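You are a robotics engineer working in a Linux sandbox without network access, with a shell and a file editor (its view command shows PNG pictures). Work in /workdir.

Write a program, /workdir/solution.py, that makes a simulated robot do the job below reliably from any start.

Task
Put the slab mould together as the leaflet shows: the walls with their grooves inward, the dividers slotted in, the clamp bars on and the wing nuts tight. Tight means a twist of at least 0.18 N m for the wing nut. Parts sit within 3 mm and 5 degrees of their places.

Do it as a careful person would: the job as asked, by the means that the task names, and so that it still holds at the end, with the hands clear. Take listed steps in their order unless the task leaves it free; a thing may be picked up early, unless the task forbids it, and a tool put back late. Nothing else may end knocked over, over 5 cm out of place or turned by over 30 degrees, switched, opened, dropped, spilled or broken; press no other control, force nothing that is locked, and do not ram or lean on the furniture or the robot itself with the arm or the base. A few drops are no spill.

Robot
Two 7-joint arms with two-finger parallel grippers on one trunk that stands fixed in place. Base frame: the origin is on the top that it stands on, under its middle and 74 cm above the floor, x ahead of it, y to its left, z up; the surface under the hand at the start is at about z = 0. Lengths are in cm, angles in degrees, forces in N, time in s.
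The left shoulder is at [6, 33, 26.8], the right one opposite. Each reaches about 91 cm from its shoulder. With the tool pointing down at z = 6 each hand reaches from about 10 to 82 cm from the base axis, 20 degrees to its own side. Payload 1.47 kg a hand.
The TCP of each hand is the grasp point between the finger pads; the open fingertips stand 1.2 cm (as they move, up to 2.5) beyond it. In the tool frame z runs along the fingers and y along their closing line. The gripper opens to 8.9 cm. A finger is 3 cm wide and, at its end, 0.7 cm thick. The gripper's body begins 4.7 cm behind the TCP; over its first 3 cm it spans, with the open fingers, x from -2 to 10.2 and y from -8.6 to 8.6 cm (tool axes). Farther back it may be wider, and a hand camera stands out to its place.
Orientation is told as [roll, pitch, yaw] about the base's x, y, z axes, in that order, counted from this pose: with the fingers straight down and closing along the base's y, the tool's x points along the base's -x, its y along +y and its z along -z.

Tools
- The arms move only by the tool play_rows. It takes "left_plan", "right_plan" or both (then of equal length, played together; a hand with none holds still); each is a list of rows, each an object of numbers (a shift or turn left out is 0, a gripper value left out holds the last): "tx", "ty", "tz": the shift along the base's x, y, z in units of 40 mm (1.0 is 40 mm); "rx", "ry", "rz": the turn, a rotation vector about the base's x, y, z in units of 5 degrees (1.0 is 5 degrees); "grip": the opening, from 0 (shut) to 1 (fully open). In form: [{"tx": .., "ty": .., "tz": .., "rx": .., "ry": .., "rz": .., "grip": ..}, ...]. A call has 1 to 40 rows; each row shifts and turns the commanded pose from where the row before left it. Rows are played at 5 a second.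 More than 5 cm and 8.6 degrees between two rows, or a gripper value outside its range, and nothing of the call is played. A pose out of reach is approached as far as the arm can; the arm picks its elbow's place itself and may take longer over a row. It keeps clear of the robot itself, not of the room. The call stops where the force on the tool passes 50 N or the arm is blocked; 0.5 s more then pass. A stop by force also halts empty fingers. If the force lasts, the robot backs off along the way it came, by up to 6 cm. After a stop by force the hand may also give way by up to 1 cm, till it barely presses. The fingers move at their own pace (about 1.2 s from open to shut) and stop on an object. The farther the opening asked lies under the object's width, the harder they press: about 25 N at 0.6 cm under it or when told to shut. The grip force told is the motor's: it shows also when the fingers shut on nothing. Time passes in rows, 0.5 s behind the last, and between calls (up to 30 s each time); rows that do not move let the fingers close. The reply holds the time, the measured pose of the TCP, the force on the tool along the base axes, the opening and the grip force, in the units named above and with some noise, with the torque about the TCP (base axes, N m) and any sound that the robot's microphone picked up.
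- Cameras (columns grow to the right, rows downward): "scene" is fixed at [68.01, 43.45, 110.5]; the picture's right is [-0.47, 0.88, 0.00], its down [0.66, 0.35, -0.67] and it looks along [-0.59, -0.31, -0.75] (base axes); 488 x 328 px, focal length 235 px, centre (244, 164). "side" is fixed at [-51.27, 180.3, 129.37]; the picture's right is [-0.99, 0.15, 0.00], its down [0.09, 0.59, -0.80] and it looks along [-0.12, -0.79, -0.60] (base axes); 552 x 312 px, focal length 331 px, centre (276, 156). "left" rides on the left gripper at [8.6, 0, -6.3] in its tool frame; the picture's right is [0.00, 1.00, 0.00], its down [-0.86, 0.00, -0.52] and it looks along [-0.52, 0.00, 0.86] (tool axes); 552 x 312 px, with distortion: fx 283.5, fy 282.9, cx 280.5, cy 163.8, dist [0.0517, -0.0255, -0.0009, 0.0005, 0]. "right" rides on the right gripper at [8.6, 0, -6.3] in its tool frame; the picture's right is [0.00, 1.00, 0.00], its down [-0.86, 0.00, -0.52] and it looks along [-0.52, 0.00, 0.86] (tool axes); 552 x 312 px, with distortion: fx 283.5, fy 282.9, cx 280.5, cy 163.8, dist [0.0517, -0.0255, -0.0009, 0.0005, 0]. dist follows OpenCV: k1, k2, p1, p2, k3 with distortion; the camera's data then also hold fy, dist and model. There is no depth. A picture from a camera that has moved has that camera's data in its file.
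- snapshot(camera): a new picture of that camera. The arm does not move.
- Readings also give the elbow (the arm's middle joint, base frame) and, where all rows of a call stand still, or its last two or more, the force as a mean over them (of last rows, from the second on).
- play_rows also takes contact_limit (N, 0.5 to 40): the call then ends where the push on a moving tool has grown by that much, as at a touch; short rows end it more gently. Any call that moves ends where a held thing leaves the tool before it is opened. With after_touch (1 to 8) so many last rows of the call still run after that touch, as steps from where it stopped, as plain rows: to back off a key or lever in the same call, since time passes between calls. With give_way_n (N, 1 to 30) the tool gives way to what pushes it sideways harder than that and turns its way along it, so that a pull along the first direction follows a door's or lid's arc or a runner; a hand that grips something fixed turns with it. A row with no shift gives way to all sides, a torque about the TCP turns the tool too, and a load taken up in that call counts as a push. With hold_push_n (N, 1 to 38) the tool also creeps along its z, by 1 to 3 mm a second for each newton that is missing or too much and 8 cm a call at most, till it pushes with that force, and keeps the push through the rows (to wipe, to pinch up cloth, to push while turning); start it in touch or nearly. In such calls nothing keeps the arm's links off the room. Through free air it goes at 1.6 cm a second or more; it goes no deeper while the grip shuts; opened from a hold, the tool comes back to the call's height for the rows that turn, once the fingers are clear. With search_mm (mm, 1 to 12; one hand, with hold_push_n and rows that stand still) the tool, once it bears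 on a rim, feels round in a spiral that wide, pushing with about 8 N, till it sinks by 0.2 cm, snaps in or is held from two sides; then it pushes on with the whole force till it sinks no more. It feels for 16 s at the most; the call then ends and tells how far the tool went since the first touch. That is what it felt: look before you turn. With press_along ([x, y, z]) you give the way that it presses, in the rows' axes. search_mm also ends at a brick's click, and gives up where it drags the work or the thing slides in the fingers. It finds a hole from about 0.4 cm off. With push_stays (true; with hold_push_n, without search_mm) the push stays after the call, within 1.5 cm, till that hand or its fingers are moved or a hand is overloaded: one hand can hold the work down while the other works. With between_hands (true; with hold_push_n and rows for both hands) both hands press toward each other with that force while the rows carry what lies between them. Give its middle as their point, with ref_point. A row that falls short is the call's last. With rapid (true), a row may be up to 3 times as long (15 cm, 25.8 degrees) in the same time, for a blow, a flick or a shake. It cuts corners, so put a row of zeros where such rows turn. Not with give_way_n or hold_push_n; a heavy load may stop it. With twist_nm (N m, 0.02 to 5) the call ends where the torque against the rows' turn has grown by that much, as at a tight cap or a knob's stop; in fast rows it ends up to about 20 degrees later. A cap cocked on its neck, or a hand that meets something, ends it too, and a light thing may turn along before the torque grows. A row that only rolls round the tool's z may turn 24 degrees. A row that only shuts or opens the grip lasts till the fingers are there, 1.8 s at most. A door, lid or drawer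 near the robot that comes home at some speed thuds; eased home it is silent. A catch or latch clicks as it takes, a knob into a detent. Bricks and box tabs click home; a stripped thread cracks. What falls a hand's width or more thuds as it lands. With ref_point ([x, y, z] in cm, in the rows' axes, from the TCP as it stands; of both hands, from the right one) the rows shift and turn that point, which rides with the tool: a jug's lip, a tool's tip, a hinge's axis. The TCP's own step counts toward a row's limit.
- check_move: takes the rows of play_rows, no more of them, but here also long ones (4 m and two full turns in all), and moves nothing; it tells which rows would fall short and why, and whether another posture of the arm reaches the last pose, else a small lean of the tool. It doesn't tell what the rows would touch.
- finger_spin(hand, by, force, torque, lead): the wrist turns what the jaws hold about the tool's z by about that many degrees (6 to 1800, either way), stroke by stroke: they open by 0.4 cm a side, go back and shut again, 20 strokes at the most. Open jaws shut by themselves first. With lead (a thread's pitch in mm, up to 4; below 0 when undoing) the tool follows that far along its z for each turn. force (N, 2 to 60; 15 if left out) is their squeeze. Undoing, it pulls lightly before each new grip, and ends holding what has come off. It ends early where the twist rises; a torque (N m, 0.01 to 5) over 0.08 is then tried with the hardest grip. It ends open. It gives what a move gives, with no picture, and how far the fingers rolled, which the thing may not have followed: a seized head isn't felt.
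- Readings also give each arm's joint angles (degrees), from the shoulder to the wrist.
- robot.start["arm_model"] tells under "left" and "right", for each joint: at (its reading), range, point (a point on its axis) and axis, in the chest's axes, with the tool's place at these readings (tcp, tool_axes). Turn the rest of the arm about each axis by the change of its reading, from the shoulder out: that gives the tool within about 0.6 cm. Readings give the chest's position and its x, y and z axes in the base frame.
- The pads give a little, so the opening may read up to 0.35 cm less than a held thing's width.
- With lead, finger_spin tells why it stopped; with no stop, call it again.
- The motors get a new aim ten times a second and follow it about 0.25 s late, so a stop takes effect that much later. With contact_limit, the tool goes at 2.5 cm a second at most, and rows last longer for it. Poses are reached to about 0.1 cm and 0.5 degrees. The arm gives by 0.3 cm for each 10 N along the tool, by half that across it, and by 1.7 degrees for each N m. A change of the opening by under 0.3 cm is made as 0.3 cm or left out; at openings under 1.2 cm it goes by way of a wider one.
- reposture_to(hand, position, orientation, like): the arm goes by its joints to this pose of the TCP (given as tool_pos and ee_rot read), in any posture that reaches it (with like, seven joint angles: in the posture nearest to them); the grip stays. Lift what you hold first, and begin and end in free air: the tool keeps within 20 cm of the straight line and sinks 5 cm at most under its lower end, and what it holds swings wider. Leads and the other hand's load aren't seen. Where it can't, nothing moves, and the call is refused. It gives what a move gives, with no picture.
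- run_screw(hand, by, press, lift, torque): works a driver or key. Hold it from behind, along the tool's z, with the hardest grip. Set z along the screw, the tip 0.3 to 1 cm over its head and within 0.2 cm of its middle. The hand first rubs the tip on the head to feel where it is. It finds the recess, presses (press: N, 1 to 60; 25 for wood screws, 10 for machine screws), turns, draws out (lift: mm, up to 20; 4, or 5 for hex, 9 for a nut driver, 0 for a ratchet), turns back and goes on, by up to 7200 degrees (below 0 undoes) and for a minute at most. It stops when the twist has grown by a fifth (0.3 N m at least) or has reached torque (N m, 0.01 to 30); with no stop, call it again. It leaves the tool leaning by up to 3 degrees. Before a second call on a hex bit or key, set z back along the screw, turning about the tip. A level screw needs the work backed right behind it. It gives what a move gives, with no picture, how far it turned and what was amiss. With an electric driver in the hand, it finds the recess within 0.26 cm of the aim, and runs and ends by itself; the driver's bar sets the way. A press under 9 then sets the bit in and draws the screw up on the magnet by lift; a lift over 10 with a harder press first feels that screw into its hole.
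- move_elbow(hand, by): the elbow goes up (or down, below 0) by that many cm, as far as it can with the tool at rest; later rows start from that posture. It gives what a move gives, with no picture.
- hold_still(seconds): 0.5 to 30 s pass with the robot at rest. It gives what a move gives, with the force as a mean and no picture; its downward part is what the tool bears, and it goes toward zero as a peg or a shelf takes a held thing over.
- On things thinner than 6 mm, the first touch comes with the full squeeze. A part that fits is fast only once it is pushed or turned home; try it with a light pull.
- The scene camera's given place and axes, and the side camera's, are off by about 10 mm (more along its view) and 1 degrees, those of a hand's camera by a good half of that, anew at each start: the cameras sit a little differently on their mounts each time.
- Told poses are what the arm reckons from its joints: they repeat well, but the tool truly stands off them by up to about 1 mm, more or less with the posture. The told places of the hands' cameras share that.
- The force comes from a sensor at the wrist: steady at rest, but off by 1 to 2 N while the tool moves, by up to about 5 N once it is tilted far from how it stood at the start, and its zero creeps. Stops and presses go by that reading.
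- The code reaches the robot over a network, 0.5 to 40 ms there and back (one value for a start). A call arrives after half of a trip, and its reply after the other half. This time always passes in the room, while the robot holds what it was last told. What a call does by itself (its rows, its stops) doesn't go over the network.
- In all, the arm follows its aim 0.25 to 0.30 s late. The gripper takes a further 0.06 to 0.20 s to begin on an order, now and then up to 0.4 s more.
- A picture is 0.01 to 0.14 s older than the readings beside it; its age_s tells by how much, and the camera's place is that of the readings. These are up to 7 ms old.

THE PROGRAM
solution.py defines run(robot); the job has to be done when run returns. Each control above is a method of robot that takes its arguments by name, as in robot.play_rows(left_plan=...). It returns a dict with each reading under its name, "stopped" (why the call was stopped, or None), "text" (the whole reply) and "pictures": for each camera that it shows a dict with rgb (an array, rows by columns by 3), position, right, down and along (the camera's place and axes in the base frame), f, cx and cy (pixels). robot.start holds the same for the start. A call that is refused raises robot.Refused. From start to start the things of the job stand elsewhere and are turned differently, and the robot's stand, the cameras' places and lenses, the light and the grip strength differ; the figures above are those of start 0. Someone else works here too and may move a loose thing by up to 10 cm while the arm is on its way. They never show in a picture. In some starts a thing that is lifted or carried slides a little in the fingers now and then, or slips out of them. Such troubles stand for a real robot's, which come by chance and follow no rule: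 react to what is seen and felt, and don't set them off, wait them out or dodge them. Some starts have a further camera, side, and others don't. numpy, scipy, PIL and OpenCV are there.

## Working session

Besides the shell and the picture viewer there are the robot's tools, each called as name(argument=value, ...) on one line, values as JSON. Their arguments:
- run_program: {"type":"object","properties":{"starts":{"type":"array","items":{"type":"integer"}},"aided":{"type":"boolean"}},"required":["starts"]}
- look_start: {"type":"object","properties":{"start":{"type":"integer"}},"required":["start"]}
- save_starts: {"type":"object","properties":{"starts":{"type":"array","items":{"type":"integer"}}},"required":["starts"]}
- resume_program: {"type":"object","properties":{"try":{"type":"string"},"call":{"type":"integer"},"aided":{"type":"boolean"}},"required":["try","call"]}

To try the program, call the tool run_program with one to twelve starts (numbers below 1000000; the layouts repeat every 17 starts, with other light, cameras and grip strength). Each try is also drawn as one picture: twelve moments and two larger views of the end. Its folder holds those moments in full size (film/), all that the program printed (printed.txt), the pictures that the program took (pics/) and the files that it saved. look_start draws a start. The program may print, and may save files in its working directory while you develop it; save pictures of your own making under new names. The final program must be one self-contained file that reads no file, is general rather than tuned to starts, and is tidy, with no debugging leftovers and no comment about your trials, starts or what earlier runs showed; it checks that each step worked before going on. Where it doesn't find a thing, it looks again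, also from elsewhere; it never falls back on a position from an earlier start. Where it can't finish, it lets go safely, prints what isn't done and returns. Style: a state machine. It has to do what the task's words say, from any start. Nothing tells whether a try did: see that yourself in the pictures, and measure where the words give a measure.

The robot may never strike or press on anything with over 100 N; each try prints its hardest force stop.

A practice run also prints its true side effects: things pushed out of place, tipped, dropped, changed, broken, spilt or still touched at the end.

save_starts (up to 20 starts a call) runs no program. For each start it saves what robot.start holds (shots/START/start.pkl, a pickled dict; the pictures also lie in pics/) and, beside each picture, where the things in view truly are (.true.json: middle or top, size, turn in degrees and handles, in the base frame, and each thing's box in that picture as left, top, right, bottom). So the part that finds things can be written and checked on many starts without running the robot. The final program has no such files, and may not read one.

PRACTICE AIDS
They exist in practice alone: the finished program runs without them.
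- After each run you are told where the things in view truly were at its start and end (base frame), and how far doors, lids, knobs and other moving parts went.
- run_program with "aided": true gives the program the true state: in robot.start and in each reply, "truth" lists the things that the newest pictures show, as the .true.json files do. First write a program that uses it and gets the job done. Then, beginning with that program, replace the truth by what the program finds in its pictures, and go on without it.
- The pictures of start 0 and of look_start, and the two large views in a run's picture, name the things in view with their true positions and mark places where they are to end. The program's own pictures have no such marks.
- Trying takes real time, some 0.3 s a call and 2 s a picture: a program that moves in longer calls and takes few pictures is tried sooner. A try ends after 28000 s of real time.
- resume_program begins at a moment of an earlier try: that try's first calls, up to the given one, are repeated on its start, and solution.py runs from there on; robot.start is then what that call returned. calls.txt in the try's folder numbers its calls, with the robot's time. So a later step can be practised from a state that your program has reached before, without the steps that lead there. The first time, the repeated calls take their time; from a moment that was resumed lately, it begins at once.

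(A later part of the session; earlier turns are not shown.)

View /workdir/tmp/end.png

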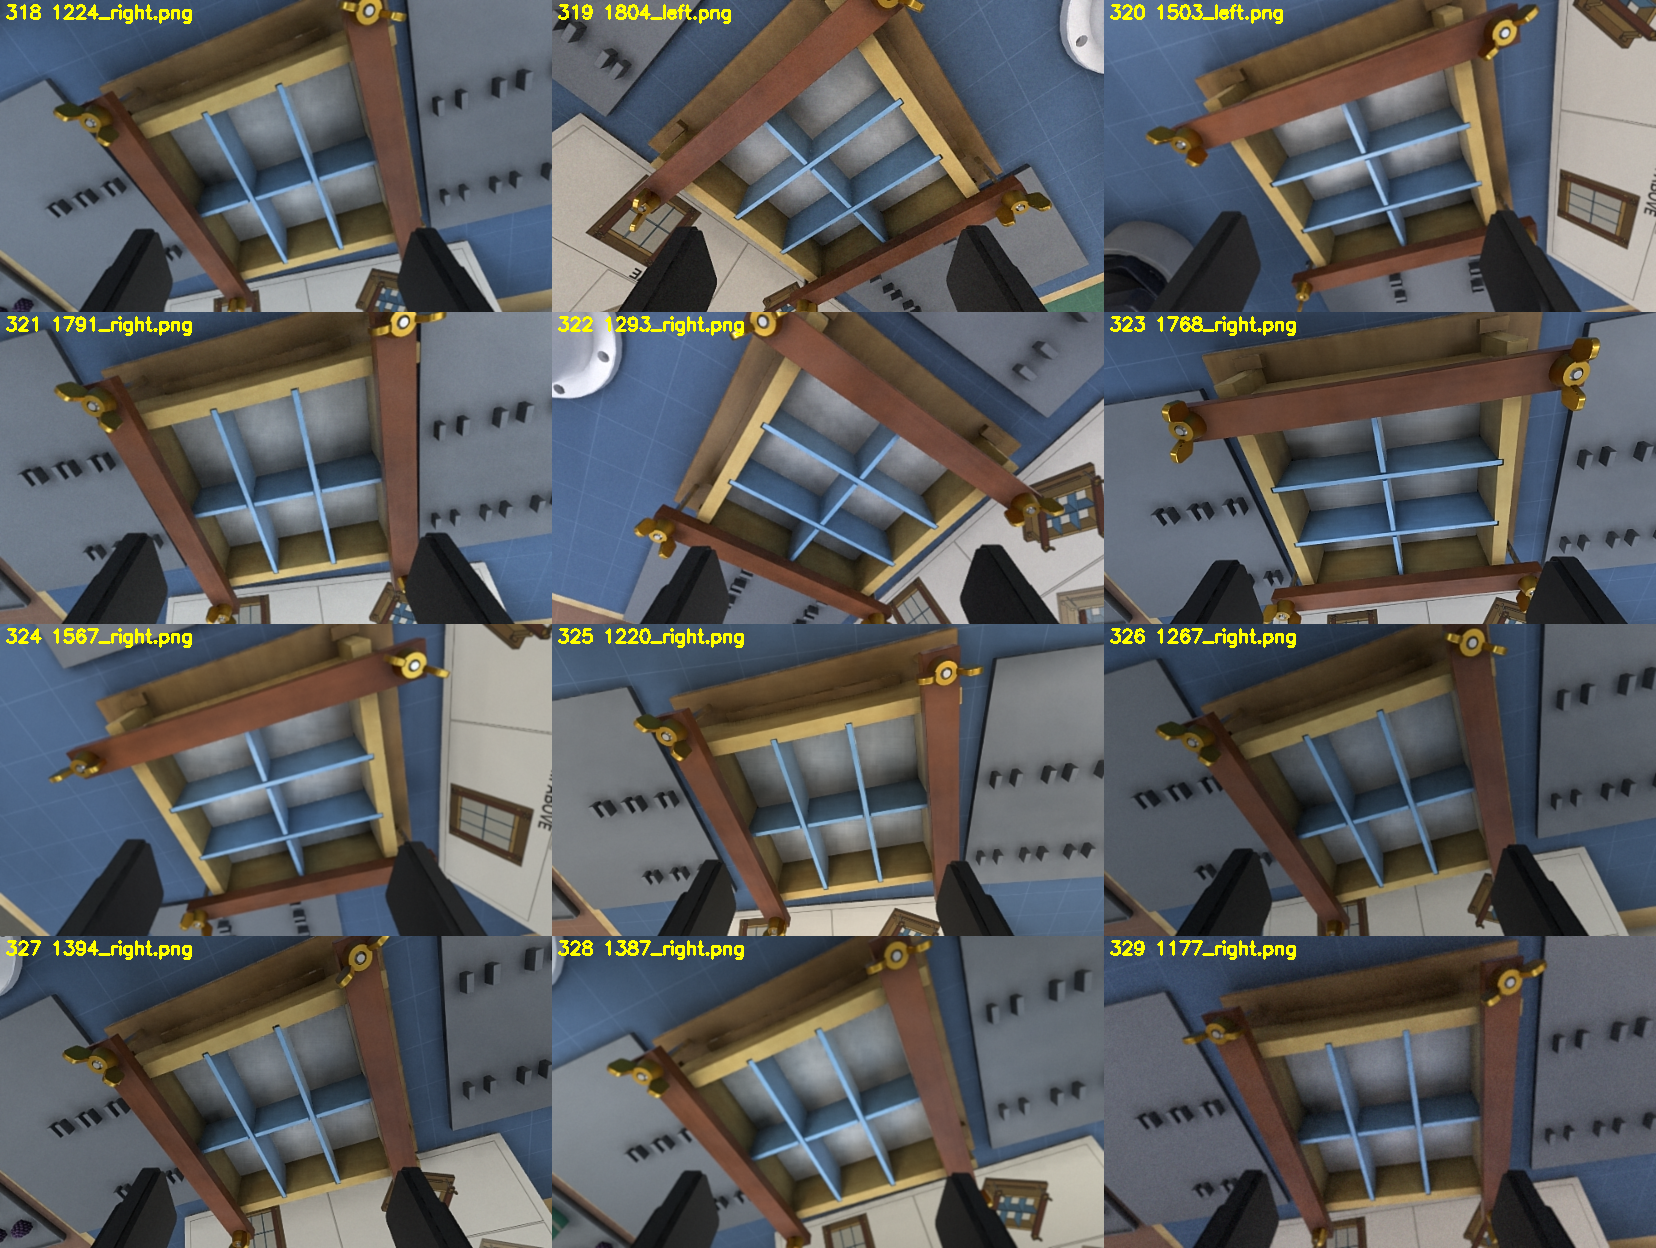

